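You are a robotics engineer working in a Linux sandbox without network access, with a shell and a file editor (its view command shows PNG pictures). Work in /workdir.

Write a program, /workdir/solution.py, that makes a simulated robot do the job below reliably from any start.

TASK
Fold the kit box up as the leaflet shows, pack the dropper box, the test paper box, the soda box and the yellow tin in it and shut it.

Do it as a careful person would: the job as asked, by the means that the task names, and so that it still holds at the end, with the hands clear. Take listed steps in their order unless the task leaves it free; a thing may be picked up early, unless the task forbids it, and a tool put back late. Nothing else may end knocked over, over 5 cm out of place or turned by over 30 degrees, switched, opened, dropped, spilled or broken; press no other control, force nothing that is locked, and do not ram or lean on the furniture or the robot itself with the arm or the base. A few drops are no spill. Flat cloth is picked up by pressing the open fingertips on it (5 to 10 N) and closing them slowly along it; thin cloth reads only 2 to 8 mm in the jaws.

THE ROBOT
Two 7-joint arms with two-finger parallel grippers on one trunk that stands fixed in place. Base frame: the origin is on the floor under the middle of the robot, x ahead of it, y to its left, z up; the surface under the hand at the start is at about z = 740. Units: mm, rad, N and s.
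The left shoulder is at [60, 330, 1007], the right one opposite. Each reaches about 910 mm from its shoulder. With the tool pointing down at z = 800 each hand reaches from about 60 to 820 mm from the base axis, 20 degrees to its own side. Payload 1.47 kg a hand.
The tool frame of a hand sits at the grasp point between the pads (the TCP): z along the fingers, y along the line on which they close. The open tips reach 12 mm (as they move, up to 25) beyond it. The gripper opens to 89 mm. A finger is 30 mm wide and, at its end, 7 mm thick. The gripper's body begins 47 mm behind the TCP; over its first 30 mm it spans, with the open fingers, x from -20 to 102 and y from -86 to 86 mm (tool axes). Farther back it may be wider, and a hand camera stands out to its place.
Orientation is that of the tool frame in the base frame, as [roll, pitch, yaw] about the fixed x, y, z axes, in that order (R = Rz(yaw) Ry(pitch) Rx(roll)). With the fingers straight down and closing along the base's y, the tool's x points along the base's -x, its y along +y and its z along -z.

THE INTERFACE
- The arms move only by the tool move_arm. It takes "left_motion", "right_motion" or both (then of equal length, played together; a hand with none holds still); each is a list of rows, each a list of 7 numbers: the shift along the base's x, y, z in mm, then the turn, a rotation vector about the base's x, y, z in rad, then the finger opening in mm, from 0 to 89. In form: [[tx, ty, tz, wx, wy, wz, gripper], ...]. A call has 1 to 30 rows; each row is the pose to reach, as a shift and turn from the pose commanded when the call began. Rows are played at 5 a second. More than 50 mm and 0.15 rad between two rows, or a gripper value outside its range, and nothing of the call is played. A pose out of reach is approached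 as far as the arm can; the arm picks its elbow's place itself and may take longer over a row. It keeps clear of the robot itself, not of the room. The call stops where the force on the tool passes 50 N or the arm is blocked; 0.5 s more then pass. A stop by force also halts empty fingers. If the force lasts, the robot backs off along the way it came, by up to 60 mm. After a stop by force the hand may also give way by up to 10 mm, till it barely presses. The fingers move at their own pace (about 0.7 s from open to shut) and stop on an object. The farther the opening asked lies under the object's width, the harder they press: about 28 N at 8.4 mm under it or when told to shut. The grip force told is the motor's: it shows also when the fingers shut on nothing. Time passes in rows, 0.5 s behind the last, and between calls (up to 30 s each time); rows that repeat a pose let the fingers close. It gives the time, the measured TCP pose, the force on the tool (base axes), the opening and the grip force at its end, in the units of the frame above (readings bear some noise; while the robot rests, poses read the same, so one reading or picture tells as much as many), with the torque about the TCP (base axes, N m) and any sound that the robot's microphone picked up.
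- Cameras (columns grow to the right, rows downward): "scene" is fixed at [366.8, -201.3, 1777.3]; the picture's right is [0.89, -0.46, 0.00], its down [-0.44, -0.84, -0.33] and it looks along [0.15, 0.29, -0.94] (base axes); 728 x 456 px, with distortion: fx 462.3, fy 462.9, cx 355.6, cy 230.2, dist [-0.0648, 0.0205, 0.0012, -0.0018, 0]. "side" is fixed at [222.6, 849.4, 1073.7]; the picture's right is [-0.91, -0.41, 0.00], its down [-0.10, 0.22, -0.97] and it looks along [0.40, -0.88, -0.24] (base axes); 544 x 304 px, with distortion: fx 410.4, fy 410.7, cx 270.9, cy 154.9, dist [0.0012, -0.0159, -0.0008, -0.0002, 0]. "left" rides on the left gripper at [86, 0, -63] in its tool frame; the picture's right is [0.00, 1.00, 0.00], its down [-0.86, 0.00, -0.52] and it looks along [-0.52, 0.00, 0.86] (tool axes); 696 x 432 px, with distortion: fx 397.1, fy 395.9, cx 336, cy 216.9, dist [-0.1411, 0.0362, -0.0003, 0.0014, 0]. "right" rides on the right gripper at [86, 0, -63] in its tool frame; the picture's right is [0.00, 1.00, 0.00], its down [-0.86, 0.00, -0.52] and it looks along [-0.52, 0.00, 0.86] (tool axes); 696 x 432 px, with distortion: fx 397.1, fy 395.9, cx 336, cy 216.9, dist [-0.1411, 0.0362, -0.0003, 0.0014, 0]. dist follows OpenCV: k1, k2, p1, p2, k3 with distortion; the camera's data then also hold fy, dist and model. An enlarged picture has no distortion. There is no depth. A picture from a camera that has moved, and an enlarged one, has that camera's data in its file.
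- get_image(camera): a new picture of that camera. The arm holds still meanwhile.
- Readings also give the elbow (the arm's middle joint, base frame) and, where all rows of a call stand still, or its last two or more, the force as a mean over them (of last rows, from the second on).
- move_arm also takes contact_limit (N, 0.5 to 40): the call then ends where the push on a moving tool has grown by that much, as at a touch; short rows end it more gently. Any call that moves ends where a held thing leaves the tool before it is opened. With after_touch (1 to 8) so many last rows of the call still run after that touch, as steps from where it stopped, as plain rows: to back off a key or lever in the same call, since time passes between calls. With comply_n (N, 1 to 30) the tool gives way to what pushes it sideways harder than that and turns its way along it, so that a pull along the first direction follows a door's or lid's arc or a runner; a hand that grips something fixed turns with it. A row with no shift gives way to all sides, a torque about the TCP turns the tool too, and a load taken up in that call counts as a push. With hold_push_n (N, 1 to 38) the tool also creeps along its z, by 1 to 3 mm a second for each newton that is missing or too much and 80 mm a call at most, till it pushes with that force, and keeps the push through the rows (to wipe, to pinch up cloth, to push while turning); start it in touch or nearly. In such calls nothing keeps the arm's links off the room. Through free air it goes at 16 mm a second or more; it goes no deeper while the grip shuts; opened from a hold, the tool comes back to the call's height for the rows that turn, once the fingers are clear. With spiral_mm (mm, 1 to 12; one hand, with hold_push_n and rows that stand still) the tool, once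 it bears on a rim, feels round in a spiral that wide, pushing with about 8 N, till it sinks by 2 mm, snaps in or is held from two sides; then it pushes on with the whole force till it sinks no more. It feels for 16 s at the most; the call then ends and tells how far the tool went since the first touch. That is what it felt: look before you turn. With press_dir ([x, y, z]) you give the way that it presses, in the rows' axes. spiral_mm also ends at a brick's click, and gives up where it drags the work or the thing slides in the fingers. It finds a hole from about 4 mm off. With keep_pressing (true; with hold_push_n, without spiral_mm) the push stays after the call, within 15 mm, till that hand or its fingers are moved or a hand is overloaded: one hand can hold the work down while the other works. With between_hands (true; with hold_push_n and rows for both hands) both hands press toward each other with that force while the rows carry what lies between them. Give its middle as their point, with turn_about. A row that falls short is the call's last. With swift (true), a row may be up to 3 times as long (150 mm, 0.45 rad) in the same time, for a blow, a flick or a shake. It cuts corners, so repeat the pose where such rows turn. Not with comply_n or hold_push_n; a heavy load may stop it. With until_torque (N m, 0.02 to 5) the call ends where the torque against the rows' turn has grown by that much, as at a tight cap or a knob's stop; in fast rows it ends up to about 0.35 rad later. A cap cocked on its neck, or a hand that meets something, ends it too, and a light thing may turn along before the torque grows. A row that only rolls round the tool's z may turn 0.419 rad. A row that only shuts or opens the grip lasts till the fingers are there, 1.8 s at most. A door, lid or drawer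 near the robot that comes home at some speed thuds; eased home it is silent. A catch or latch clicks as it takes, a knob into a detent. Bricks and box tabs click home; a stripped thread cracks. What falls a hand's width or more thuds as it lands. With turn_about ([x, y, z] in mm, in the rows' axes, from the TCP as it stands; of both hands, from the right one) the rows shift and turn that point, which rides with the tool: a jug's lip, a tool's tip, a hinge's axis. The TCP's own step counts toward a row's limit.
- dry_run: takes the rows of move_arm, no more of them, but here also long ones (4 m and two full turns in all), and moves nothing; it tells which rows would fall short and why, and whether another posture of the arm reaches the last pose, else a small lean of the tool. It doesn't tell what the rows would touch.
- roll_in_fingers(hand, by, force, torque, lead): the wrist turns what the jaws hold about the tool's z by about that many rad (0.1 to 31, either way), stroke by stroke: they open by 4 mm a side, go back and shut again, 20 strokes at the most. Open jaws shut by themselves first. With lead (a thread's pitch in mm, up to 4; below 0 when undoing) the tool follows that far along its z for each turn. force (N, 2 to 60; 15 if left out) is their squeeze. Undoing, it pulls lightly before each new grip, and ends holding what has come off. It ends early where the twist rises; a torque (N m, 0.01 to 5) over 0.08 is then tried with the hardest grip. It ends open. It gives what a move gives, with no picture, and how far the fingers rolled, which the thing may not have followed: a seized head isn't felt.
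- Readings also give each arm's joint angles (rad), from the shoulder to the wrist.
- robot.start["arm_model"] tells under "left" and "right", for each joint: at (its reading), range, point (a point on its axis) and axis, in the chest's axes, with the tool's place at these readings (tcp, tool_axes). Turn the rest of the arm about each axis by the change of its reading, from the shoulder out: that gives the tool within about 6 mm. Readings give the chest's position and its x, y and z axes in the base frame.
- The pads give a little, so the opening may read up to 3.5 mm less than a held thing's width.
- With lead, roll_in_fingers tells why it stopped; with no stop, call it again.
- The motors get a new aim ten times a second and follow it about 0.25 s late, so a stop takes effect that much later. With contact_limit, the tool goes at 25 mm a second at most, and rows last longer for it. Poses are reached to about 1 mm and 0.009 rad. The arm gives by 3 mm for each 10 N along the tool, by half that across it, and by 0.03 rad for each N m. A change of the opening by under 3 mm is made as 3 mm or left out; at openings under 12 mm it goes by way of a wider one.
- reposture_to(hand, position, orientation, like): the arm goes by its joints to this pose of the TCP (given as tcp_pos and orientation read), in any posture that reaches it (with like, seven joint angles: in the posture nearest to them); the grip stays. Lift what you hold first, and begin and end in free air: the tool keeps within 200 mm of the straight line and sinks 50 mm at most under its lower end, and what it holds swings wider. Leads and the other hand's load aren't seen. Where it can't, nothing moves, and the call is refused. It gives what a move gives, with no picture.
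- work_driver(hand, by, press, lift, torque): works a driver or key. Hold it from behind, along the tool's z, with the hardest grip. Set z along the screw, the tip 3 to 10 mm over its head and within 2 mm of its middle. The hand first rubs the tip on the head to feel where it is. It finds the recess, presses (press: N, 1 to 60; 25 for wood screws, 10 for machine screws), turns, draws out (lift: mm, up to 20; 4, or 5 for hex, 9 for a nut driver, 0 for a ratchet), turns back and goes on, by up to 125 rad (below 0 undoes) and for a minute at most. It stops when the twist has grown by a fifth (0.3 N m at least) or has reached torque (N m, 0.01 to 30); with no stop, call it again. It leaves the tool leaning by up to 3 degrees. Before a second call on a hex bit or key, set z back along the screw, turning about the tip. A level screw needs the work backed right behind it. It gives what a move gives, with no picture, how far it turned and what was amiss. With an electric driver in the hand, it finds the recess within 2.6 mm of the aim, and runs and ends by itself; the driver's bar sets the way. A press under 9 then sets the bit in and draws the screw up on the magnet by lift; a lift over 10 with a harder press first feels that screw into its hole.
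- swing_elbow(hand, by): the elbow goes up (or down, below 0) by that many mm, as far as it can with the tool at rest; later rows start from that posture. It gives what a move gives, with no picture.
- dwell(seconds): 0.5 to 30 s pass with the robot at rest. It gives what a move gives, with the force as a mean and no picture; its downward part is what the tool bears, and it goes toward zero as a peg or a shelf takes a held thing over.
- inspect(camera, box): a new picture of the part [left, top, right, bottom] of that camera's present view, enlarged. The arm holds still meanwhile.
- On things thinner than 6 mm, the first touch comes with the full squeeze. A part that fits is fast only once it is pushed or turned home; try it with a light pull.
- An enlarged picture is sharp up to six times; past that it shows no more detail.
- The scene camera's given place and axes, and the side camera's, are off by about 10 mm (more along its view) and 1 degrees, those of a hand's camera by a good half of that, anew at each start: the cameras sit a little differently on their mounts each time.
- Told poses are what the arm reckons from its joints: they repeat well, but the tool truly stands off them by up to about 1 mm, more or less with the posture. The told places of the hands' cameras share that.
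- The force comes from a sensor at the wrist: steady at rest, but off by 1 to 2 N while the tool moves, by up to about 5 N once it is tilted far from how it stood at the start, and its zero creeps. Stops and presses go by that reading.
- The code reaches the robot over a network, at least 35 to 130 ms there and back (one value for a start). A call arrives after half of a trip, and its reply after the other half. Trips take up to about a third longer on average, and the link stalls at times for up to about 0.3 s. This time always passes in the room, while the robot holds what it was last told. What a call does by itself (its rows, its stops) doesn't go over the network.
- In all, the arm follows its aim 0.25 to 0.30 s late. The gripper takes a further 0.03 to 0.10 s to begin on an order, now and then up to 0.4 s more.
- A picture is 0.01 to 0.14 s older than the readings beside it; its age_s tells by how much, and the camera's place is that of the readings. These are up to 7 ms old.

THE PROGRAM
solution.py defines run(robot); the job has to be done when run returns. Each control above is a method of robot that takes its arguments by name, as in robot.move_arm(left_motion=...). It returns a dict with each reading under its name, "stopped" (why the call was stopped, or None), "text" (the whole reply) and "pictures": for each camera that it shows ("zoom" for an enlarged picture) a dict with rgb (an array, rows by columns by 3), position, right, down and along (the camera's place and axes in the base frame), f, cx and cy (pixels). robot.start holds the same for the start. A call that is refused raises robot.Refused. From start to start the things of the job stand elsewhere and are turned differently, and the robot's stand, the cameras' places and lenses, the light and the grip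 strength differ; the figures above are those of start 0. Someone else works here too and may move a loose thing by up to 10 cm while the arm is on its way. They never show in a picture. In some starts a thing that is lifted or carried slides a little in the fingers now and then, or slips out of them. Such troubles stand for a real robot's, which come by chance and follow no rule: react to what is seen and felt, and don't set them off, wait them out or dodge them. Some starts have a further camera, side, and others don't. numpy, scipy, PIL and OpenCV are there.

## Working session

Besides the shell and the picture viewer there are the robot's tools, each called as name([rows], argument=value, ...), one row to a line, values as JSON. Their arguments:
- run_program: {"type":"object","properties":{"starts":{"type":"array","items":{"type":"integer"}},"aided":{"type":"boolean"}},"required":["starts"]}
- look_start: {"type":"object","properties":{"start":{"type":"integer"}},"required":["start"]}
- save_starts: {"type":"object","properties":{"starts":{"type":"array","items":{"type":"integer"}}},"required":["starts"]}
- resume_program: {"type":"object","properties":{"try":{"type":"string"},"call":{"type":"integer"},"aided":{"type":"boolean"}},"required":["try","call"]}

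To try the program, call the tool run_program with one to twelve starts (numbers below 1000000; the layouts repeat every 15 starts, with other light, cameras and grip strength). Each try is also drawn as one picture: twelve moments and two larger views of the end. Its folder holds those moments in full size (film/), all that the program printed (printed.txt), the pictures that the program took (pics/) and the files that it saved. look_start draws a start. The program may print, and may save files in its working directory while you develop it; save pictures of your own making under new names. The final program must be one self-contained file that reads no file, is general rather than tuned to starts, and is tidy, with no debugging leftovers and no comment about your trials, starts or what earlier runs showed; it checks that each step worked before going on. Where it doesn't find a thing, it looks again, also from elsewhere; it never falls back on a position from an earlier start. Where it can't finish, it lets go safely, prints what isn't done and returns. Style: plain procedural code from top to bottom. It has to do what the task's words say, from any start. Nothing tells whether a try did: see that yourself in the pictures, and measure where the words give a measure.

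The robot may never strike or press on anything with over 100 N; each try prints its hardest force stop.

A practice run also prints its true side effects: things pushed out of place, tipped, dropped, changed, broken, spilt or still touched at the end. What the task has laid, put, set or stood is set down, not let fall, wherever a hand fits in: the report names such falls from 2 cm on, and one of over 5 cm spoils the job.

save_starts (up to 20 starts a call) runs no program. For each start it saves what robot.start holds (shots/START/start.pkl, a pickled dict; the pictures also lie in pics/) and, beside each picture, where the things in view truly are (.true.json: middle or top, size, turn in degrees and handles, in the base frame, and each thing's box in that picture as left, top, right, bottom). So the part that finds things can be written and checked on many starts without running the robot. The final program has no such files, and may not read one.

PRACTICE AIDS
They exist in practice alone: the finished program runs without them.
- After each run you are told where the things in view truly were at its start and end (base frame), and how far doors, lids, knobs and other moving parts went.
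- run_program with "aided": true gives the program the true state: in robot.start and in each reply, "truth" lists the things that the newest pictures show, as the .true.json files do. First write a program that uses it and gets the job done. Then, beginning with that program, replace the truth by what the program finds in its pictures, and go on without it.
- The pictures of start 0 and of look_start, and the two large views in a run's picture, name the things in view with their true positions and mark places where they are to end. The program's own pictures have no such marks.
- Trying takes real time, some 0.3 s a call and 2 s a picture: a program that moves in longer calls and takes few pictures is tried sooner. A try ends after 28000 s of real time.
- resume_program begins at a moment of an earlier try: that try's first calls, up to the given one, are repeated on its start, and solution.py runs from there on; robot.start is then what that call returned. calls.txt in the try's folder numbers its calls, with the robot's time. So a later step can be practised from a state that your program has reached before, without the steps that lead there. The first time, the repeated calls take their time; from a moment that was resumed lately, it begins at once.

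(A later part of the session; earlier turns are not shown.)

```bash
cd /workdir/dev; cat core.py see.py
```

```text
import re
from itertools import product

import cv2
import numpy as np
from scipy.spatial.transform import Rotation

TABLE = 740.
SIDE = {'left': 1, 'right': -1}
AREA, CELL = (240, 960, -620, 620), 4.
DOWN = [0, 0, -1]
HIGH = 95
SURE = 0.84
CLEAR = 30

S = {}


class Trouble(Exception):
    """A step went wrong and may be tried again."""


class Unfinished(Exception):
    """The job can't go on."""


def A(*values):
    return np.array(values, float)


def unit(v):
    return np.asarray(v, float) / np.linalg.norm(v)


def cs(degrees):
    return A(np.cos(np.radians(degrees)), np.sin(np.radians(degrees)))


def signed(degrees):
    return (degrees + 180) % 360 - 180


def lifted(points, z):
    return np.concatenate([points, np.full(points.shape[:-1] + (1,), z)], -1)


def frame(pose):
    """The box's axes: u across it and away from the robot, v toward the lid, z up."""
    c, s = cs(pose[2])
    return A(A(c, s, 0) * S['mirror'], (-s, c, 0), (0, 0, 1))


def in_base(points, pose):
    return points @ frame(pose) + A(pose[0], pose[1], TABLE)


def in_box(points, pose):
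    return (points - A(pose[0], pose[1], TABLE)) @ frame(pose).T


def way(u, v, z=0):
    return A(u, v, z) @ frame(S['pose'])


# A hand's pose: x, y, z of the TCP; the heading of its camera's side; its lean along x and y; the opening.

def tip_length(opening):
    return np.sqrt(55 ** 2 - (opening / 2 - 9) ** 2) - 29.9


def lean_turn(lean):
    n = np.linalg.norm(lean)
    return Rotation.from_rotvec(A(-lean[1], lean[0], 0) * (np.arctan(n) / n if n > 1e-9 else 0)).as_matrix()


def axes(q):
    c, s = cs(q[3])
    return lean_turn(q[4:6]) @ A((c, s, 0), (s, -c, 0), (0, 0, -1))


def tips_at(x, y, height, heading, lean, opening):
    q = A(x, y, TABLE + height, heading, *lean, opening)
    q[:3] -= axes(q)[:, 2] * tip_length(opening)
    return q


def at(u, v, z, heading, lean=(0, 0), opening=0):
    """The pose with the fingertips at a place of the box; heading and lean are in the box's axes too."""
    d = way(*cs(heading))
    return tips_at(*in_base(A(u, v, z), S['pose'])[:2], z, np.degrees(np.arctan2(d[1], d[0])), way(*lean)[:2], opening)


def shifted(hand, shift, opening=None):
    q = S['aim'][hand].copy()
    q[:3] += shift
    q[6] = q[6] if opening is None else opening
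    return q


def measured(hand):
    turn = Rotation.from_euler('xyz', S['reply'][hand + '_orientation']).as_matrix()
    lean = turn[:2, 2] / turn[2, 2]
    x = lean_turn(lean).T @ turn[:, 0]
    aim = S['aim'][hand]
    return A(*S['reply'][hand + '_tcp_pos'], aim[3] + signed(np.degrees(np.arctan2(x[1], x[0])) - aim[3]), *lean, aim[6])


def rebase(hand):
    S['aim'][hand] = measured(hand)


def width(hand):
    return S['reply'][hand + '_gripper_width']


def tip(hand):
    q = measured(hand)
    return in_box(q[:3] + axes(q)[:, 2] * tip_length(width(hand)), S['pose'])


def force(hand):
    return frame(S['pose']) @ S['reply'][hand + '_wrist_force']


def note(reply):
    S['reply'] = reply
    S['clicks'] += ' '.join(re.findall('heard:.*', reply['text'])).count('click')


def move(paths, step=45., turn=8., rest=0, **options):
    """Takes one or both hands through poses; tells whether a touch ended it."""
    hands = list(paths)
    rows = [A(*[S['aim'][h] for h in hands])]
    for k in range(max(map(len, paths.values()))):
        goal = A(*[paths[h][min(k, len(paths[h]) - 1)] for h in hands])
        for q, now, h in zip(goal, rows[-1], hands):
            middle = 180 + 158 * SIDE[h]
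            if abs(q[3] - now[3]) > 1e-6:
                q[3] = middle + signed(q[3] - middle)
        d = goal - rows[-1]
        turns = np.hypot(d[:, 3], np.degrees(np.linalg.norm(d[:, 4:6], axis=1)))
        count = max(1, *np.linalg.norm(d[:, :3], axis=1) / step, *turns / turn)
        rows += list(np.linspace(rows[-1], goal, int(np.ceil(count - 1e-6)) + 1)[1:])
    rows = A(*rows[1:], *[rows[-1]] * rest)
    for first in range(0, len(rows), 30):
        motion = {}
        for h, part in zip(hands, rows[first:first + 30].swapaxes(0, 1)):
            start = S['aim'][h]
            motion[h + '_motion'] = [np.r_[q[:3] - start[:3], Rotation.from_matrix(axes(q) @ axes(start).T).as_rotvec(),
                                           np.clip(q[6], 0, 89)].tolist() for q in part]
        note(S['robot'].move_arm(**motion, **options))
        stop = S['reply']['stopped']
        row = re.search(r'row (\d+)', stop or '')
        last = min(first + (int(row.group(1)) if row else 30), len(rows)) - 1
        S['aim'].update(zip(hands, rows[last].copy()))
        D.trace(paths, options)
        if stop:
            for h in hands:
                rebase(h)
            if 'changed by as much' in stop:
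                return True
            if 'held thing' not in stop or S['carrying']:
                raise Trouble(stop)
            return move(dict(zip(hands, rows[min(last + 1, len(rows) - 1):].swapaxes(0, 1))), step, turn, **options)
        for h in hands:
            short = np.linalg.norm(measured(h)[:3] - S['aim'][h][:3])
            if 'hold_push_n' not in options and short > 5 + np.linalg.norm(force(h)):
                D.say('#%d SHORT' % D.n, h, short, force(h))
                rebase(h)
    return False


def wait(seconds):
    note(S['robot'].dwell(seconds=seconds))


def begin(robot):
    S.clear()
    S.update(robot=robot, reply=robot.start, aim={}, mirror=1, pose=np.zeros(3), clicks=0, locked=False, carrying=None, holding=None,
             mount={hand: np.zeros(6) for hand in SIDE}, white={}, items={}, angle=dict.fromkeys(PANELS, 0))
    for hand, side in SIDE.items():
        heading = 180 + side * (150 + np.degrees(robot.start[hand + '_joint angles'][6]))
        S['aim'][hand] = A(0, 0, 0, heading, 0, 0, width(hand))
        rebase(hand)


# Pictures

def prepare(picture, hand):
    picture = dict(picture, hand=hand, opening=width(hand))
    picture['soft'] = cv2.GaussianBlur(np.asarray(picture['rgb'], np.float32), (0, 0), 0.7)
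    return picture


def look(hand, part=None):
    if part is None:
        reply = S['robot'].get_image(camera=hand)
    else:
        reply = S['robot'].inspect(camera=hand, box=[int(p) for p in part])
    return prepare(reply['pictures'][hand if part is None else 'zoom'], hand)


def camera(picture, sway=0):
    """The camera's place and axes, corrected for the way it sits on its mount."""
    mount = S['mount'][picture['hand']] + sway
    told = A(picture['right'], picture['down'], picture['along'])
    return picture['position'] + mount[:3] @ told, Rotation.from_rotvec(np.radians(mount[3:])).as_matrix() @ told


def project(picture, points, sway=0):
    centre, turn = camera(picture, sway)
    x, y, z = np.moveaxis((points - centre) @ turn.T, -1, 0)
    x, y = x / np.maximum(z, 1e-3), y / np.maximum(z, 1e-3)
    k1, k2, p1, p2, k3 = picture.get('dist', [0] * 5)
    r2 = np.minimum(x * x + y * y, 2)
    scale = 1 + k1 * r2 + k2 * r2 ** 2 + k3 * r2 ** 3
    x, y = x * scale + 2 * p1 * x * y + p2 * (r2 + 2 * x * x), y * scale + p1 * (r2 + 2 * y * y) + 2 * p2 * x * y
    return np.stack([picture['f'] * x + picture['cx'], picture.get('fy', picture['f']) * y + picture['cy']], -1)


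def sample(picture, pixels):
    """The colours at a 2D array of pixels, NaN outside the picture."""
    x, y = np.clip(np.moveaxis(pixels, -1, 0), -9, 9999).astype(np.float32)
    return cv2.remap(picture['soft'], x, y, cv2.INTER_LINEAR, borderMode=cv2.BORDER_CONSTANT, borderValue=[np.nan] * 4)


def grid(area, cell, height):
    x, y = np.meshgrid(np.arange(area[0], area[1], cell), np.arange(area[2], area[3], cell), indexing='ij')
    return lifted(np.dstack([x, y]).astype(float), TABLE + height)


def tint(rgb):
    """Colour without brightness, as log(r/g) + i log(b/g)."""
    r, g, b = np.moveaxis(np.log(rgb + 5), -1, 0)
    return (r - g) + 1j * (b - g)


def learn_white(picture):
    blue = picture['soft'][..., 2]
    bright = tint(picture['soft'][blue >= np.percentile(blue, 90)])
    S['white'][picture['hand']] = np.median(bright.real) + 1j * np.median(bright.imag)


def wood_map(pictures):
    """The table from above: -1 for wood, 1 for anything else, 0 where nothing is seen."""
    total = 0
    for picture in pictures:
        rgb = sample(picture, project(picture, grid(AREA, CELL, 2)))
        colour = tint(rgb) - S['white'][picture['hand']]
        seen = np.nan_to_num(rgb[..., 0]) > 0.45 * np.median(picture['soft'][..., 0])
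        total = total + np.where(seen, np.clip((0.24 - colour.real + colour.imag) / 0.05, -1, 1), 0)
    return np.clip(total, -1, 1).astype(np.float32)


def find_edges(picture, points, normals, tangents, reach):
    """Where the picture turns from light to dark along each normal: which were found, their pixels, their ways."""
    steps = np.linspace(-reach - 1, reach + 1, 41)
    pixels = project(picture, points[:, None] + normals[:, None] * steps[:, None])
    light = sample(picture, pixels)[..., 1:].mean(-1)
    ok = np.isfinite(light).all(1)
    light = np.nan_to_num(light) + 1
    fall = light[:, :-2] - light[:, 2:]
    k = (fall * np.exp(-0.5 * (steps[1:-1] / reach) ** 2)).argmax(1)
    row = np.arange(len(k))
    ok &= (k > 0) & (k < 38) & (light[row, np.maximum(k - 7, 0)] > 1.25 * light[row, np.minimum(k + 9, 40)])
    weight = np.maximum(fall - 0.5 * fall[row, k, None], 0) * (abs(np.arange(39) - k[:, None]) <= 6) + 1e-9
    found = (weight[..., None] * pixels[:, 1:-1]).sum(1) / weight.sum(1)[:, None]
    along = project(picture, points + tangents) - pixels[:, 20]
    across = along[:, ::-1] * (1, -1) / (np.linalg.norm(along, axis=1)[:, None] + 1e-9)
    across *= np.sign(((pixels[:, 21] - pixels[:, 20]) * across).sum(1))[:, None]
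    return ok, found[ok], across[ok]


def settle(misses, x, prior, spread, scale):
    """Least squares that heeds a prior and plays down strays."""
    for _ in range(3):
        miss = misses(x)
        slope = np.column_stack([(misses(x + 0.01 * e) - miss) / 0.01 for e in np.eye(len(x))])
        weight = 1 / (1 + (miss / scale) ** 2)
        normal = slope.T @ (slope * weight[:, None]) + np.diag(spread ** -2.)
        x = x - np.linalg.solve(normal, slope.T @ (weight * miss) + (x - prior) / spread ** 2)
    return x, misses(x)
```

```bash
cd /workdir/dev; cat blank.py model.py sight.py
```

```text
# The blank

def blank_panels():
    """Each panel of the flat blank: its parent, a point of its hinge, its way out from there and its outline."""
    both = lambda half: half + [(-u, v) for u, v in half[::-1]]
    panels = {
        'floor': (None, (0, 0), (0, 0), both([(81.5, -86.6), (81.5, 86.5)])),
        'front wall': ('floor', (0, -86.6), (0, -1), both([(82.3, -134.8), (82.3, -86.6)])),
        'wall top': ('front wall', (0, -134.8), (0, -1), both([(78, -141.7), (78, -134.8)])),
        'inner wall': ('wall top', (0, -141.7), (0, -1), both([(62, -186.5), (74.5, -186.5), (78, -141.7)])),
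        'back wall': ('floor', (0, 86.5), (0, 1), both([(81, 86.5), (81, 134.8)])),
        'lid': ('back wall', (0, 134.8), (0, 1), both([(77, 134.8), (77, 297.4)])),
        'flap': ('lid', (0, 297.4), (0, 1), both([(71.4, 297.4), (60, 335.4)]))}
    for s in (1, -1):
        for name, parent, hinge, d, outline in (
                ('side', 'floor', (81.5, 0), (1, 0), [(81.5, -83), (128, -83), (128, 83), (81.5, 83)]),
                ('front ear', ('side', s), (105, -83), (0, -1), [(84, -142), (115.5, -142), (126, -123), (126, -83), (84, -83)]),
                ('back ear', ('side', s), (105, 83), (0, 1), [(84.3, 83), (126.3, 83), (126.3, 117), (116, 136), (84.3, 136)]),
                ('wing', 'lid', (77, 216), (1, 0), [(77, 140.5), (84, 142.5), (91, 147), (101, 157.5), (108, 169.5),
                                                    (115.5, 184.5), (115.5, 274), (77, 289.5)])):
            panels[name, s] = (parent, A(*hinge) * (s, 1), A(*d) * (s, 1), (A(*outline) * (s, 1))[::s])
    return {name: (parent, A(*hinge, 1.5), A(*d, 0), A(*outline)) for name, (parent, hinge, d, outline) in panels.items()}


PANELS = blank_panels()


def within(outline, points, margin=0):
    """Which points lie in a convex outline that runs anticlockwise."""
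    outward = (outline[np.arange(len(outline)) - 1] - outline)[:, ::-1] * (-1, 1)
    return (points[..., :2] @ outward.T <= (outline * outward).sum(1) + margin * np.hypot(*outward.T)).all(-1)


def on_blank(points):
    return np.any([within(panel[3], points) for panel in PANELS.values()], 0)


def rim(outline, spacing=4.):
    """Points along an outline and the outward normals there."""
    points, normals = [], []
    for a, b in zip(outline, np.roll(outline, -1, 0)):
        n = max(int(np.linalg.norm(b - a) / spacing), 1)
        points += [a + (b - a) * (k + 0.5) / n for k in range(n)]
        normals += [unit([b[1] - a[1], a[0] - b[0]])] * n
    return A(*points), A(*normals)


def free_rim(name):
    points, normals = rim(PANELS[name][3])
    free = ~np.any([on_blank(points + normals * d) for d in (1, 4, 8)], 0)
    return points[free], normals[free]


RIMS = {name: free_rim(name) for name in PANELS}


def rough_blank(chart):
    """The pose at which the blank's outline best parts wood from card."""
    points, normals = (np.vstack(a) for a in zip(*RIMS.values()))
    half = int(380 / CELL)
    padded = np.pad(chart, half)
    best = (0, 0, 0, 0)
    for yaw in range(0, 360, 3):
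        c, s = cs(yaw)
        kernel = np.zeros((2 * half + 1,) * 2, np.float32)
        for d in (-10, -5, 5, 10):
            cells = np.rint((points + normals * d) @ A((c, s), (-s, c)) / CELL + half).astype(int)
            np.add.at(kernel, tuple(cells.T), -np.sign(d))
        score = cv2.matchTemplate(padded, kernel, cv2.TM_CCORR) / (4 * len(points))
        i, j = np.unravel_index(score.argmax(), score.shape)
        best = max(best, (score[i, j], AREA[0] + i * CELL, AREA[2] + j * CELL, yaw))
    return best[0], A(*best[1:])


def from_tool(picture, points):
    c, s = cs(31.13)
    turn = A((0, -c, -s), (1, 0, 0), (0, -s, c)) @ A(picture['right'], picture['down'], picture['along'])
    return (points - (86.15, 0, -62.95)) @ turn + picture['position']


def finger_edges(picture):
    """The outlines of the open fingers in the base frame: points, normals into the fingers, tangents."""
    rows = []
    for s in (1, -1):
        for start, end, count, normal in (((14.85, 3, 0), (14.85, 5.5, 0), 5, (-1, 0, 0)),
                                          ((11, -1, 0.45), (-10, -1, 0.45), 8, (0, 1, 0)),
                                          ((-14.3, -1, -5), (-14.3, -1, -20), 8, (0, 1, 0)),
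                                          ((14.85, 6.1, -2), (14.85, 6.1, -10), 5, (0, -1, 0))):
            for p in np.linspace(start, end, count) + (0, picture['opening'] / 2, tip_length(picture['opening'])):
                rows.append(A(p, normal, unit(A(*end) - start)) * (1, s, 1))
    points, normals, tangents = from_tool(picture, np.moveaxis(A(*rows), 1, 0))
    return points, normals - from_tool(picture, np.zeros(3)), tangents - from_tool(picture, np.zeros(3))


def blank_edges(picture, names, pose, reach):
    points, normals = (np.vstack([RIMS[name][k] for name in names]) for k in (0, 1))
    points, normals = lifted(points, 3.), lifted(normals, 0.) @ frame(pose)
    ok, found, across = find_edges(picture, in_base(points, pose), normals, np.cross(normals, DOWN), reach)
    return points[ok], found, across


def calibrate(pictures, pose):
    """Fits the blank's pose and the way the hand cameras sit to the blank's rim and to the fingers."""
    spread = np.r_[50, 50, 20, np.tile([5, 5, 12, 0.6, 0.6, 0.6], 2), np.tile([0.2, 0.15, 0.15, 0.1], len(pictures))]
    x = prior = np.r_[pose, np.zeros(12), np.tile([0.4, 0, 0, 0], len(pictures))]

    def misses(x):
        S['mount'] = {'left': x[3:9], 'right': x[9:15]}
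        out = [((project(picture, points) - found) * across).sum(1) for picture, points, found, across in tips]
        for picture, (points, found, across), own in zip(pictures, rims, x[15:].reshape(-1, 4)):
            out.append(((project(picture, in_base(points, x), np.r_[0, 0, 0, own[1:]]) - found) * across).sum(1) + own[0])
        return np.concatenate(out)
    for reach, finger_reach in ((20, 0), (14, 0), (9, 0), (5, 4), (4, 2), (3, 1)):
        rims, tips = [blank_edges(picture, PANELS, x, reach) for picture in pictures], []
        for picture in pictures * (finger_reach > 0):
            points, normals, tangents = finger_edges(picture)
            ok, found, across = find_edges(picture, points, normals, tangents, finger_reach)
            tips.append((picture, points[ok], found, across))
        x, miss = settle(misses, x, prior, spread, 0.3 + 0.15 * reach + 0.5 * finger_reach)
    return np.mean(abs(miss) < 1.2), x[:3]


def fit_pose(pictures, pose, names, reaches):
    """Fits the rims of flat panels; gives the number of edge points that agree, and the pose."""
    def misses(x):
        return np.concatenate([((project(picture, in_base(points, x)) - found) * across).sum(1) + 0.4
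                               for picture, (points, found, across) in zip(pictures, rims)])
    x = pose
    for reach in reaches:
        rims = [blank_edges(picture, names, x, reach) for picture in pictures]
        x, miss = settle(misses, x, pose, A(5, 5, 2), 0.5 + 0.3 * reach)
    return np.sum(abs(miss) < 2.5), x


# The half-folded box in pictures

RANGES = {'front wall': range(0, 96, 4), 'wall top': range(0, 96, 6), 'back wall': range(0, 92, 2), 'lid': range(0, 100, 2)}
LOCKED = dict.fromkeys(['front wall', 'wall top', ('side', 1), ('side', -1), ('front ear', 1), ('front ear', -1)], 89.5)
FACES = {name: rim(panel[3]) for name, panel in PANELS.items()}


def placed(angles):
    """The turn and shift that take each panel from the flat blank to the box. The wall top's two creases count as alike."""
    places = {None: (np.eye(3), np.zeros(3))}
    for name, (parent, hinge, d, _) in PANELS.items():
        turn, shift = places[parent]
        fold = cv2.Rodrigues(A(d[1], -d[0], 0) * np.radians(angles[parent if name == 'inner wall' else name]))[0]
        places[name] = turn @ fold, turn @ (hinge - fold @ hinge) + shift
    return places


def borne_by(names):
    """The named panels and all that hang on them."""
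    names = list(names)
    for name, panel in PANELS.items():
        names += [name] * (panel[0] in names and name not in names)
    return names


def contour(eye, angles, names):
    """The rim points of the named panels' faces that can be seen from an eye, and the rim's way at each."""
    places, parts = placed(angles), []
    for name in names:
        (points, normals), (turn, shift) = FACES[name], places[name]
        facing = np.sign((eye - shift) @ turn[:, 2] - 1.5)
        parts.append((lifted(points, 1.5 + 1.5 * facing) @ turn.T + shift, normals @ turn.T[:2],
                      normals[:, ::-1] * (-facing, facing) @ turn.T[:2], np.full(len(points), list(PANELS).index(name))))
    points, normals, tangents, owner = (np.concatenate(part) for part in zip(*parts))
    clear = np.ones(len(points), bool)
    for k, name in enumerate(PANELS):
        turn, shift = places[name]
        start, ray = (eye - shift) @ turn, (points + 2 * normals - eye) @ turn
        reach = (1.5 - start[2]) / (ray[:, 2] + 1e-9)
        near = clear & (reach > 0) & (reach < 1.04) & (owner != k)
        clear[near] = ~within(PANELS[name][3], start + ray[near] * reach[near, None], 1.5)
    return points[clear], tangents[clear]


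def edge_map(picture, blur):
    """Which way the picture turns toward the card's colour, strong and faint edges alike; nothing on the fingers."""
    colour = tint(picture['soft'])
    card = cv2.GaussianBlur(np.float32(0.3 * np.log(picture['soft'][..., 1] + 12) - colour.real + colour.imag), (0, 0), blur)
    slope = np.dstack(np.gradient(card)[::-1])
    slope /= cv2.dilate(np.linalg.norm(slope, axis=2), np.ones((4 * blur + 1,) * 2))[..., None] + 0.04 / blur
    for s in (1, -1):
        corners = A(*[(x, s * (picture['opening'] / 2 + y), tip_length(picture['opening']) + z) for x in (17, -17)
                      for y, z in ((-2, 2), (8, 2), (14, -27), (-2, -60), (34, -60))])
        cv2.fillConvexPoly(slope, np.int32(hull(project(picture, from_tool(picture, corners)))), 0)
    return slope


def agreement(pictures, blur, poses, angles, names=PANELS):
    """For each of some near poses, how many pixels of the named panels' rims run along edges in the pictures."""
    total = np.zeros(len(poses))
    for picture in pictures:
        if blur not in picture:
            picture[blur] = edge_map(picture, blur)
        points, tangents = contour(in_box(camera(picture)[0], np.mean(poses, 0)), angles, names)
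        if len(points):
            pixels, ahead = (project(picture, A(*[in_base(p, pose) for pose in poses])) for p in (points, points + 4 * tangents))
            found = cv2.remap(picture[blur], np.float32(np.clip(pixels, -9, 9999)), None, cv2.INTER_LINEAR)
            along = np.clip(ahead - pixels, -20, 20) * S['mirror']
            total += (found[..., 0] * along[..., 1] - found[..., 1] * along[..., 0]).sum(1)
    return total


def best_pose(pictures, blur, pose, angles, step, count):
    """The score of the best pose on a grid round a pose, and that pose. Poses near the last known one are preferred."""
    steps = np.stack(np.meshgrid(*[np.arange(-count, count + 1)] * 3), -1).reshape(-1, 3)
    poses = pose + steps * A(step, step, step / 2.5)
    scores = agreement(pictures, blur, poses, angles) - 3 * np.linalg.norm((poses - S['pose']) * (1, 1, 2.5), axis=1)
    return scores.max(), poses[scores.argmax()]


def best_angles(pictures, blur, pose, angles, ranges):
    """The angles with the best of the given values for some panels. Values near the expected ones are preferred."""
    def score(trial):
        change = sum(abs(trial[name] - S['angle'][name]) for name in ranges)
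        return agreement(pictures, blur, [pose], trial, borne_by(ranges))[0] - 0.4 * change
    return max(({**angles, **dict(zip(ranges, values))} for values in product(*ranges.values())), key=score)


def fit_angles(pictures, names, pose):
    """Seeks the named panels' angles anew, trims those of the other raised panels and then the pose."""
    ranges = {name: [S['angle'][name], *RANGES.get(name, range(-8, 130, 2))] for name in names}
    angles = best_angles(pictures, 4 if set(names) & set(RANGES) else 2, pose, S['angle'], ranges) if names else S['angle']
    loose = [name for name in PANELS if angles[name] > 10 and name not in names and not (S['locked'] and name in LOCKED)]
    for blur, trimmed in ((2, [*names, *loose]), (1, names), (1, names)):
        for name in trimmed:
            step = blur / (2 if name in ('back wall', 'lid') else 1)
            angles = best_angles(pictures, blur, pose, angles, {name: angles[name] + step * np.arange(-5, 6)})
        score, pose = best_pose(pictures, blur, pose, angles, 0.4 * blur, 2)
    return score, pose, angles


def fit_box(pictures, names):
    pose = best_pose(pictures, 2, best_pose(pictures, 4, S['pose'], S['angle'], 3, 5)[1], S['angle'], 1, 3)[1]
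    starts = [pose] + [S['pose']] * bool(np.linalg.norm(pose - S['pose']) > 3)
    return max((fit_angles(pictures, names, start) for start in starts), key=lambda fit: fit[0])


# Watching the box

def from_end(role, v):
    hand = S[role]
    height = 130 + 130 * (role == 'L' and S['angle']['back wall'] > 10)
    rise(hand, height - 35)
    move({hand: [at(0, v, height, np.sign(v) * 90)]}, rest=3)
    return look(hand)


def from_above(v, height):
    rise(S['F'], height - 130)
    move({S['F']: [view(*in_base(A(0, v, 0), S['pose'])[:2], height, 0, -0.6)]}, rest=3)
    return look(S['F'])


def check(pictures, *names):
    """Notes the box's pose and the angles of its panels."""
    D.before()
    score, pose, angles = fit_box(pictures, names)
    if score >= 220 * len(pictures):
        S['pose'] = pose
        S['angle'].update({name: angles[name] for name in names})
    D.seen(pictures, names, score)
    if score < 220 * len(pictures):
        raise Trouble('the box is not seen where it was')
```

```bash
cd /workdir/dev; cat items.py plan.py pick.py
```

```text
# The things to pack

# Size in mm; hue, its tolerance (degrees) and the least saturation in the plane of log(r/g) and log(b/g).
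ITEMS = {'dropper box': ((85, 30, 20), 133, 32, 0.2), 'test paper box': ((60, 36, 19), -43, 22, 0.5),
         'soda box': ((50, 38, 20), -138, 34, 0.2), 'yellow tin': ((46, 46, 19), -80, 14, 0.4)}


def footprint(name, size, yaw):
    if name == 'yellow tin':
        return cs(np.arange(0, 360, 15)).T * size[0] / 2
    c, s = cs(yaw)
    return A((1, 1), (-1, 1), (-1, -1), (1, -1)) * size[:2] / 2 @ A((c, s), (-s, c))


def hull(points):
    return cv2.convexHull(np.float32(points))[:, 0]


def middle(outline):
    m = cv2.moments(outline)
    return A(m['m10'], m['m01']) / max(m['m00'], 1e-6)


def fit_patch(name, patch, eye):
    """The pose of an item whose outline, as seen from the eye, fits a patch best, and how well it does."""
    size = A(*ITEMS[name][0])
    best = {'score': 0}
    for way_up, size in enumerate([size] if name == 'yellow tin' else [size, size[[0, 2, 1]], size[[1, 2, 0]]]):
        for yaw in range(0, 1 if name == 'yellow tin' else 180, 2):
            base = footprint(name, size, yaw) + middle(patch)
            shape = hull(np.vstack([eye[:2] + (base - eye[:2]) * (eye[2] - TABLE - 10) / (eye[2] - TABLE - z) for z in (0, size[2])]))
            shift = middle(patch) - middle(shape)
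            common = cv2.intersectConvexConvex(patch, np.float32(shape + shift))[0]
            score = common / (cv2.contourArea(patch) + cv2.contourArea(shape) - common) - 0.12 * (way_up > 0)
            if score > best['score']:
                best = dict(score=score, xy=middle(patch) + shift, yaw=yaw, size=size)
    return best


def best_of(items):
    return max(items + [{'score': 0}], key=lambda item: item['score'])


def sighting(picture, name, area, cell):
    """An item's likeliest pose. Glare pales its colour, so patches are also grown from their strong parts."""
    _, hue, tolerance, least = ITEMS[name]
    colour = np.nan_to_num(tint(sample(picture, project(picture, grid(area, cell, 10)))) - S['white'][picture['hand']])
    strength = abs(colour) * (abs(signed(np.angle(colour, deg=True) - hue)) < tolerance) / least
    gap = np.ones((int(5 / cell),) * 2, np.uint8)
    found = []
    for level in (1, 0.65, 0.4, 1.5):
        mask = cv2.morphologyEx(np.uint8(strength > level), cv2.MORPH_OPEN, gap if name == 'yellow tin' else gap[:2, :2])
        labels = cv2.connectedComponents(cv2.dilate(mask, gap))[1] * mask
        for k in np.flatnonzero(np.bincount(labels[strength > 1], minlength=1)[1:] * cell ** 2 > 80) + 1:
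            patch = hull((np.argwhere(labels == k) - 0.5) * cell + (area[0], area[2]))
            if 600 < cv2.contourArea(patch) < 9000:
                found.append(fit_patch(name, patch, camera(picture)[0]))
        if best_of(found)['score'] > 0.92:
            break
    return best_of(found)


# Taking stock

def view(x, y, height, heading, lean):
    """The pose with the hand's camera at a place."""
    q = A(x, y, TABLE + height, heading, *cs(heading) * lean, 89)
    q[:3] -= axes(q) @ A(86, 0, -63)
    return q


VIEWS = ((590, 190, 520, 0, -0.6), (570, 300, 380, 90, 0), (560, 330, 470, 30, -0.6), (640, 230, 340, 60, -0.6))


def overview(x, y, height, heading, lean):
    for hand in SIDE:
        rise(hand, 250)
    move({hand: [view(x, y * side, height, heading * side, lean)] for hand, side in SIDE.items()}, rest=3)
    return [look(hand) for hand in SIDE]


def spot_items(pictures, names):
    """Notes the best sighting of each item in the present views, enlarging them while an item is unsure."""
    height, breadth = pictures[0]['soft'].shape[:2]
    parts = [A(i, j, i + 0.44, j + 0.44) * (breadth, height, breadth, height) for j in (0.28, 0, 0.56) for i in (0, 0.28, 0.56)]
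    for part in [None] + parts:
        for picture in pictures:
            unsure = [name for name in names if S['items'].get(name, {'score': 0})['score'] < SURE]
            if unsure and part is not None:
                picture = look(picture['hand'], part)
            for name in unsure:
                S['items'][name] = best_of([sighting(picture, name, AREA, 1.2), S['items'].get(name, {'score': 0})])
    return all(S['items'][name]['score'] >= SURE for name in names)


def search(name):
    S['items'].pop(name, None)
    for place in VIEWS:
        if spot_items(overview(*place), [name]):
            return
    if S['items'][name]['score'] < 0.5:
        raise Unfinished("the %s can't be seen" % name)


def survey():
    """Finds the blank and the items, learns how the cameras sit and charts the table."""
    if D.skip('survey', ()): return
    pictures = [prepare(S['robot'].start['pictures'][hand], hand) for hand in SIDE if hand in S['robot'].start['pictures']]
    for k, place in enumerate(VIEWS):
        pictures += overview(*place)
        if k == 0:
            for picture in pictures[-2:]:
                learn_white(picture)
        chart = wood_map(pictures[-2 * k - 2:])
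        score, pose = rough_blank(chart)
        S['mirror'] = 1 if cs(pose[2])[0] > 0 else -1
        agree, S['pose'] = calibrate(pictures, pose) if score > 0.25 else (0, pose)
        D.say('survey', k, score, agree, S['mount']['left'], S['mount']['right'])
        if spot_items(pictures[-2:], ITEMS) and k > 0 and agree > 0.8:
            break
    if agree <= 0.8:
        raise Unfinished("the kit box can't be seen")
    for name, item in S['items'].items():
        if item['score'] < 0.5:
            raise Unfinished("the %s can't be seen" % name)
    S['F'], S['L'] = ('right', 'left')[::S['mirror']]
    chart_table(wood_map(pictures[-2 * k - 2:]))


def take_stock():
    """Looks again where the flat blank and the items lie."""
    for place in VIEWS:
        pictures = overview(*place)
        for name in ITEMS:
            item = best_of([sighting(picture, name, AREA, 1.2) for picture in pictures])
            S['items'][name] = item if item['score'] >= SURE else S['items'][name]
        count, pose = fit_pose(pictures, rough_blank(wood_map(pictures))[1], PANELS, (14, 9, 5, 3))
        D.say('stock', count, pose, D.truth())
        if count > 200:
            S['pose'] = pose
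            return
    raise Unfinished("the kit box can't be seen")


def distances(mask):
    """How far each cell of the chart lies from the mask; below zero inside it."""
    away, into = (cv2.distanceTransform(np.uint8(m), cv2.DIST_L2, 5) for m in (~mask, mask))
    return np.minimum(away, 999) * CELL - np.minimum(into, 999) * CELL


def read(chart, points):
    cells = np.rint((points[..., :2] - (AREA[0], AREA[2])) / CELL).astype(int)
    return chart[np.clip(cells[..., 0], 0, chart.shape[0] - 1), np.clip(cells[..., 1], 0, chart.shape[1] - 1)]


def from_blank(*poses):
    cells = grid(AREA, CELL, 0)
    return distances(np.any([on_blank(in_box(cells, pose)) for pose in poses], 0))


def item_rim(name, item):
    return rim(footprint(name, item['size'], item['yaw']), 10)[0] + item['xy']


def from_items(names):
    cells = grid(AREA, CELL, 0)
    items = [within(footprint(n, S['items'][n]['size'], S['items'][n]['yaw']) + S['items'][n]['xy'], cells) for n in names]
    return distances(np.any(items + [np.zeros(cells.shape[:2], bool)], 0))


def chart_table(chart):
    """Notes the table's near edge, and the distances from its rim and from what stands on it or beside it."""
    cells = grid(AREA, CELL, 0)
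    ours = (from_blank(S['pose']) < 10) | (from_items(ITEMS) < 25)
    wood = cv2.morphologyEx(np.uint8(chart < -0.5), cv2.MORPH_OPEN, np.ones((5, 5), np.uint8))
    labels = cv2.connectedComponents(wood | ours)[1] * wood
    wood = labels == np.bincount(labels.ravel())[1:].argmax() + 1
    top = within(hull(cells[wood][:, :2]), cells)
    S['edge'] = np.median([cells[top[:, j], j, 0].min() for j in np.flatnonzero(wood.any(0))]) - CELL / 2
    other = cv2.morphologyEx(np.uint8((chart > 0) & ~ours), cv2.MORPH_OPEN, np.ones((5, 5), np.uint8)) > 0
    other = (other | ~top) & (cells[..., 0] > S['edge'] + 12)
    S['from other'], S['from rim'] = distances(other), distances(other | ~top)
    D.chart(chart)


def shoulder(hand):
    return A(60, 330 * SIDE[hand])


def work_place():
    """A pose for the blank in reach of both hands, with its near side and wing just over the table's edge."""
    yaw = S['pose'][2] + signed(90 - 90 * S['mirror'] - S['pose'][2])
    outline = lifted(np.vstack([points for points, _ in RIMS.values()]), 0.)
    best = (np.inf,)
    for aside in range(-64, 65, 8):
        pose = A(S['edge'] + 97, (aside - 73) * S['mirror'], yaw)
        path = np.vstack([in_base(outline, p) for p in np.linspace(S['pose'], pose, 5)])[:, :2]
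        stretch = max(np.linalg.norm(in_base(A(u, v, 0), pose)[:2] - shoulder(S[role]))
                      for role, u, v in (('F', 132, -35), ('L', 128, 176), ('F', 0, 130), ('L', 0, 0)))
        crowd = 55 - read(S['from other'], in_base(outline, pose)).min()
        blocking = sum(np.linalg.norm(item_rim(*item)[:, None] - path, axis=2).min() < CLEAR for item in S['items'].items())
        best = min(best, (20 * max(stretch - 690, 0) + 4 * max(crowd, 0) + 50 * blocking + 0.6 * abs(aside), *pose))
    return A(*best[1:])


# Handling the items

def overreach(hand, xy, height, lean):
    """How far a place lies beyond the arm's reach, as a shift toward the shoulder."""
    back = shoulder(hand) - xy
    return unit(back) * max(np.linalg.norm(back) - np.sqrt(726 ** 2 - height ** 2) + 14 - 230 * lean @ unit(back), 0)


def rise(hand, height):
    up = height - tip(hand)[2]
    if up > 5:
        q = S['aim'][hand]
        move({hand: [shifted(hand, A(0, 0, min(up, 50))), shifted(hand, A(*overreach(hand, q[:2], height, q[4:6]), up))]})


def reaching(hand, xy, height, heading, opening, pitch=0):
    """An upright pose over a place, leaning toward the shoulder as far as it takes to get there."""
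    lean = cs(heading) * pitch
    return tips_at(*xy, height, heading, lean + overreach(hand, xy, height, lean) / 230, opening)


def travel(hand, xy, height, heading, opening, pitch=0):
    """Goes to a place, over everything on the way."""
    q = S['aim'][hand]
    path = lifted(np.linspace(q[:2], xy, 30), TABLE)
    over = 240 if S['angle']['back wall'] > 10 and near_lid(path).min() < 125 else 0
    level = max(over, height)
    rise(hand, level)
    level = max(level, min(tip(hand)[2], 240))
    move({hand: [reaching(hand, xy, z, heading, opening, pitch) for z in (level, height)]}, step=36, rest=2)


def near_lid(points):
    u, v = np.moveaxis(in_box(points, S['pose'])[..., :2], -1, 0)
    return np.hypot(np.maximum(abs(u) - 80, 0), np.maximum(abs(v - 210) - 60, 0))


def stand_by(hand):
    place = A(440, 420 * SIDE[hand])
    if np.linalg.norm(S['aim'][hand][:2] - place) > 60:
        travel(hand, place, 250, 60 * SIDE[hand], 89)


def grasp(name):
    """How awkward the best way to take an item is, and the hand and heading for it."""
    item = S['items'][name]
    hand = 'left' if item['xy'][1] > 0 else 'right'
    others = from_items(set(ITEMS) - {name})
    best = (np.inf,)
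    for heading in np.arange(0, 360, 15) if name == 'yellow tin' else item['yaw'] + A(0, 180):
        x, y = cs(heading), cs(heading + 90)
        fingers = item['xy'] + A(*[x * a + y * b * (item['size'][1] / 2 + 13) for a in (-15, 0, 15) for b in (1, -1)])
        lens = item['xy'] + x * 100
        lean = reaching(hand, item['xy'], 0, heading, 0)[4:6]
        cost = (8 * max(10 - read(others, fingers).min(), 0) + 3 * max(12 - read(S['from other'], fingers).min(), 0)
                + max(30 - read(S['from other'], lens), 0) + 6 * max(40 - abs(signed(heading - 180 + 22 * SIDE[hand])), 0)
                + 100 * abs(lean @ y) + 100 * max(lean @ x, 0) + 0.05 * abs(signed(heading)))
        if S['angle']['back wall'] > 10:
            cost += 5 * max(45 - near_lid(A(*lens, TABLE)), 0)
        best = min(best, (cost, hand, heading))
    return best


def around(xy, radius):
    return xy[0] - radius, xy[0] + radius, xy[1] - radius, xy[1] + radius


def close_in(name):
    """Brings a hand over an item and makes sure of its pose from there."""
    for height, turn in ((80, 0), (190, 0), (110, 25), (80, 0), (190, 0), (110, -25), (80, 0)):
        _, hand, heading = grasp(name)
        stand_by('left' if hand == 'right' else 'right')
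        was = S['items'][name]['xy']
        travel(hand, was, height, heading + turn, 89)
        item = sighting(look(hand), name, around(was, 190), 0.8)
        D.item(name, item, hand, heading)
        if item['score'] >= SURE:
            S['items'][name] = item
            if np.linalg.norm(item['xy'] - was) < 30 and grasp(name)[1] == hand:
                return
        elif height == 190:
            search(name)
    raise Trouble("the %s can't be made out" % name)


def take(name):
    """Grips an item across its narrow way."""
    _, hand, heading = grasp(name)
    item = S['items'][name]
    across, top = item['size'][1:]
    lean = reaching(hand, item['xy'], 30, heading, 0)[4:6]
    floor = 3 * on_blank(in_box(A(*item['xy'], TABLE), S['pose']))
    low = max(top - 14, 3 + abs(lean @ cs(heading)) * 15 + abs(lean @ cs(heading + 90)) * (across / 2 + 12))
    pose = lambda z, opening: tips_at(*(item['xy'] + lean * (z - top / 2)), floor + z, heading, lean, opening)
    travel(hand, item['xy'], top + 60, heading, across + 16)
    move({hand: [pose(top + 30, across + 16), pose(top + 12, across + 16)]}, step=20, rest=2)
    if move({hand: [pose(low, across + 16)]}, step=4, contact_limit=6):
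        raise Trouble('a finger lands beside the %s too soon' % name)
    move({hand: [pose(low, across - 9)]}, rest=3)
    D.say('grip', name, width(hand), low, lean)
    if not -5 < width(hand) - across < 2.5:
        raise Trouble('the %s is not in the jaws' % name)
    S['carrying'] = dict(name=name, hand=hand, heading=heading, pitch=lean @ cs(heading), low=low, width=width(hand))


def put(xy, yaw, floor, level):
    """Carries the held item at a level, feels it down on a floor and lets go."""
    grip = S['carrying']
    hand, heading, opening = grip['hand'], signed(2 * yaw) / 2, S['aim'][grip['hand']][6]

    def pose(z, along=0):
        return reaching(hand, xy + cs(heading) * (along + grip['pitch'] * (z - 10)), floor + z, heading, opening, grip['pitch'])
    move({hand: [shifted(hand, A(0, 0, 20))]}, step=10)
    travel(hand, xy, level, heading, opening, grip['pitch'])
    for along in (0, 4, -4):
        if width(hand) < grip['width'] - 4:
            raise Trouble('the %s has slipped out' % grip['name'])
        move({hand: [pose(grip['low'] + 30, along)]}, step=20, rest=2)
        touched = move({hand: [pose(grip['low'] - 4, along)]}, step=2.5, contact_limit=4)
        D.say('put', grip['name'], touched, tip(hand), grip['low'], width(hand))
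        if tip(hand)[2] < floor + grip['low'] + 14:
            break
    move({hand: [shifted(hand, 0, grip['width'] + 10)]}, rest=3)
    S['carrying'] = None
    S['items'][grip['name']].update(xy=xy, yaw=heading, score=0)
    rise(hand, 100)


def parking(name, swept):
    """The nearest free place for an item, and its yaw there."""
    item = S['items'][name]
    hand = S['carrying']['hand']
    others = from_items(set(ITEMS) - {name})
    spots = grid(AREA, 2 * CELL, 0)[..., :2].reshape(-1, 2)
    best = (np.inf,)
    for yaw in (0, 45, 88, 135):
        outline = spots[:, None] + rim(footprint(name, item['size'], yaw), 10)[0]
        lack = lambda chart, wanted: np.maximum(wanted - read(chart, outline).min(1), 0)
        cost = (30 * lack(swept, CLEAR + 6) + 30 * lack(S['from rim'], 6) + 2 * lack(S['from other'], 35) + 6 * lack(others, 28)
                + 3 * np.maximum(np.linalg.norm(spots - shoulder(hand), axis=1) - 700, 0)
                + 0.3 * np.linalg.norm(spots - item['xy'], axis=1) + 0.1 * abs(signed(2 * yaw) / 2 - signed(S['carrying']['heading'])))
        best = min(best, (cost.min(), *spots[cost.argmin()], yaw))
    D.say('park', name, best)
    return A(*best[1:3]), best[3]


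def make_room(goal):
    """Sets aside the items that lie where the blank has to pass. Tells whether the way was already free."""
    swept = from_blank(*np.linspace(S['pose'], goal, 6))
    blocking = [name for name, item in S['items'].items() if read(swept, item_rim(name, item)).min() < CLEAR - 5]
    if blocking:
        name = min(blocking, key=grasp)
        close_in(name)
        take(name)
        put(*parking(name, swept), 0, 50)
    return not blocking
```

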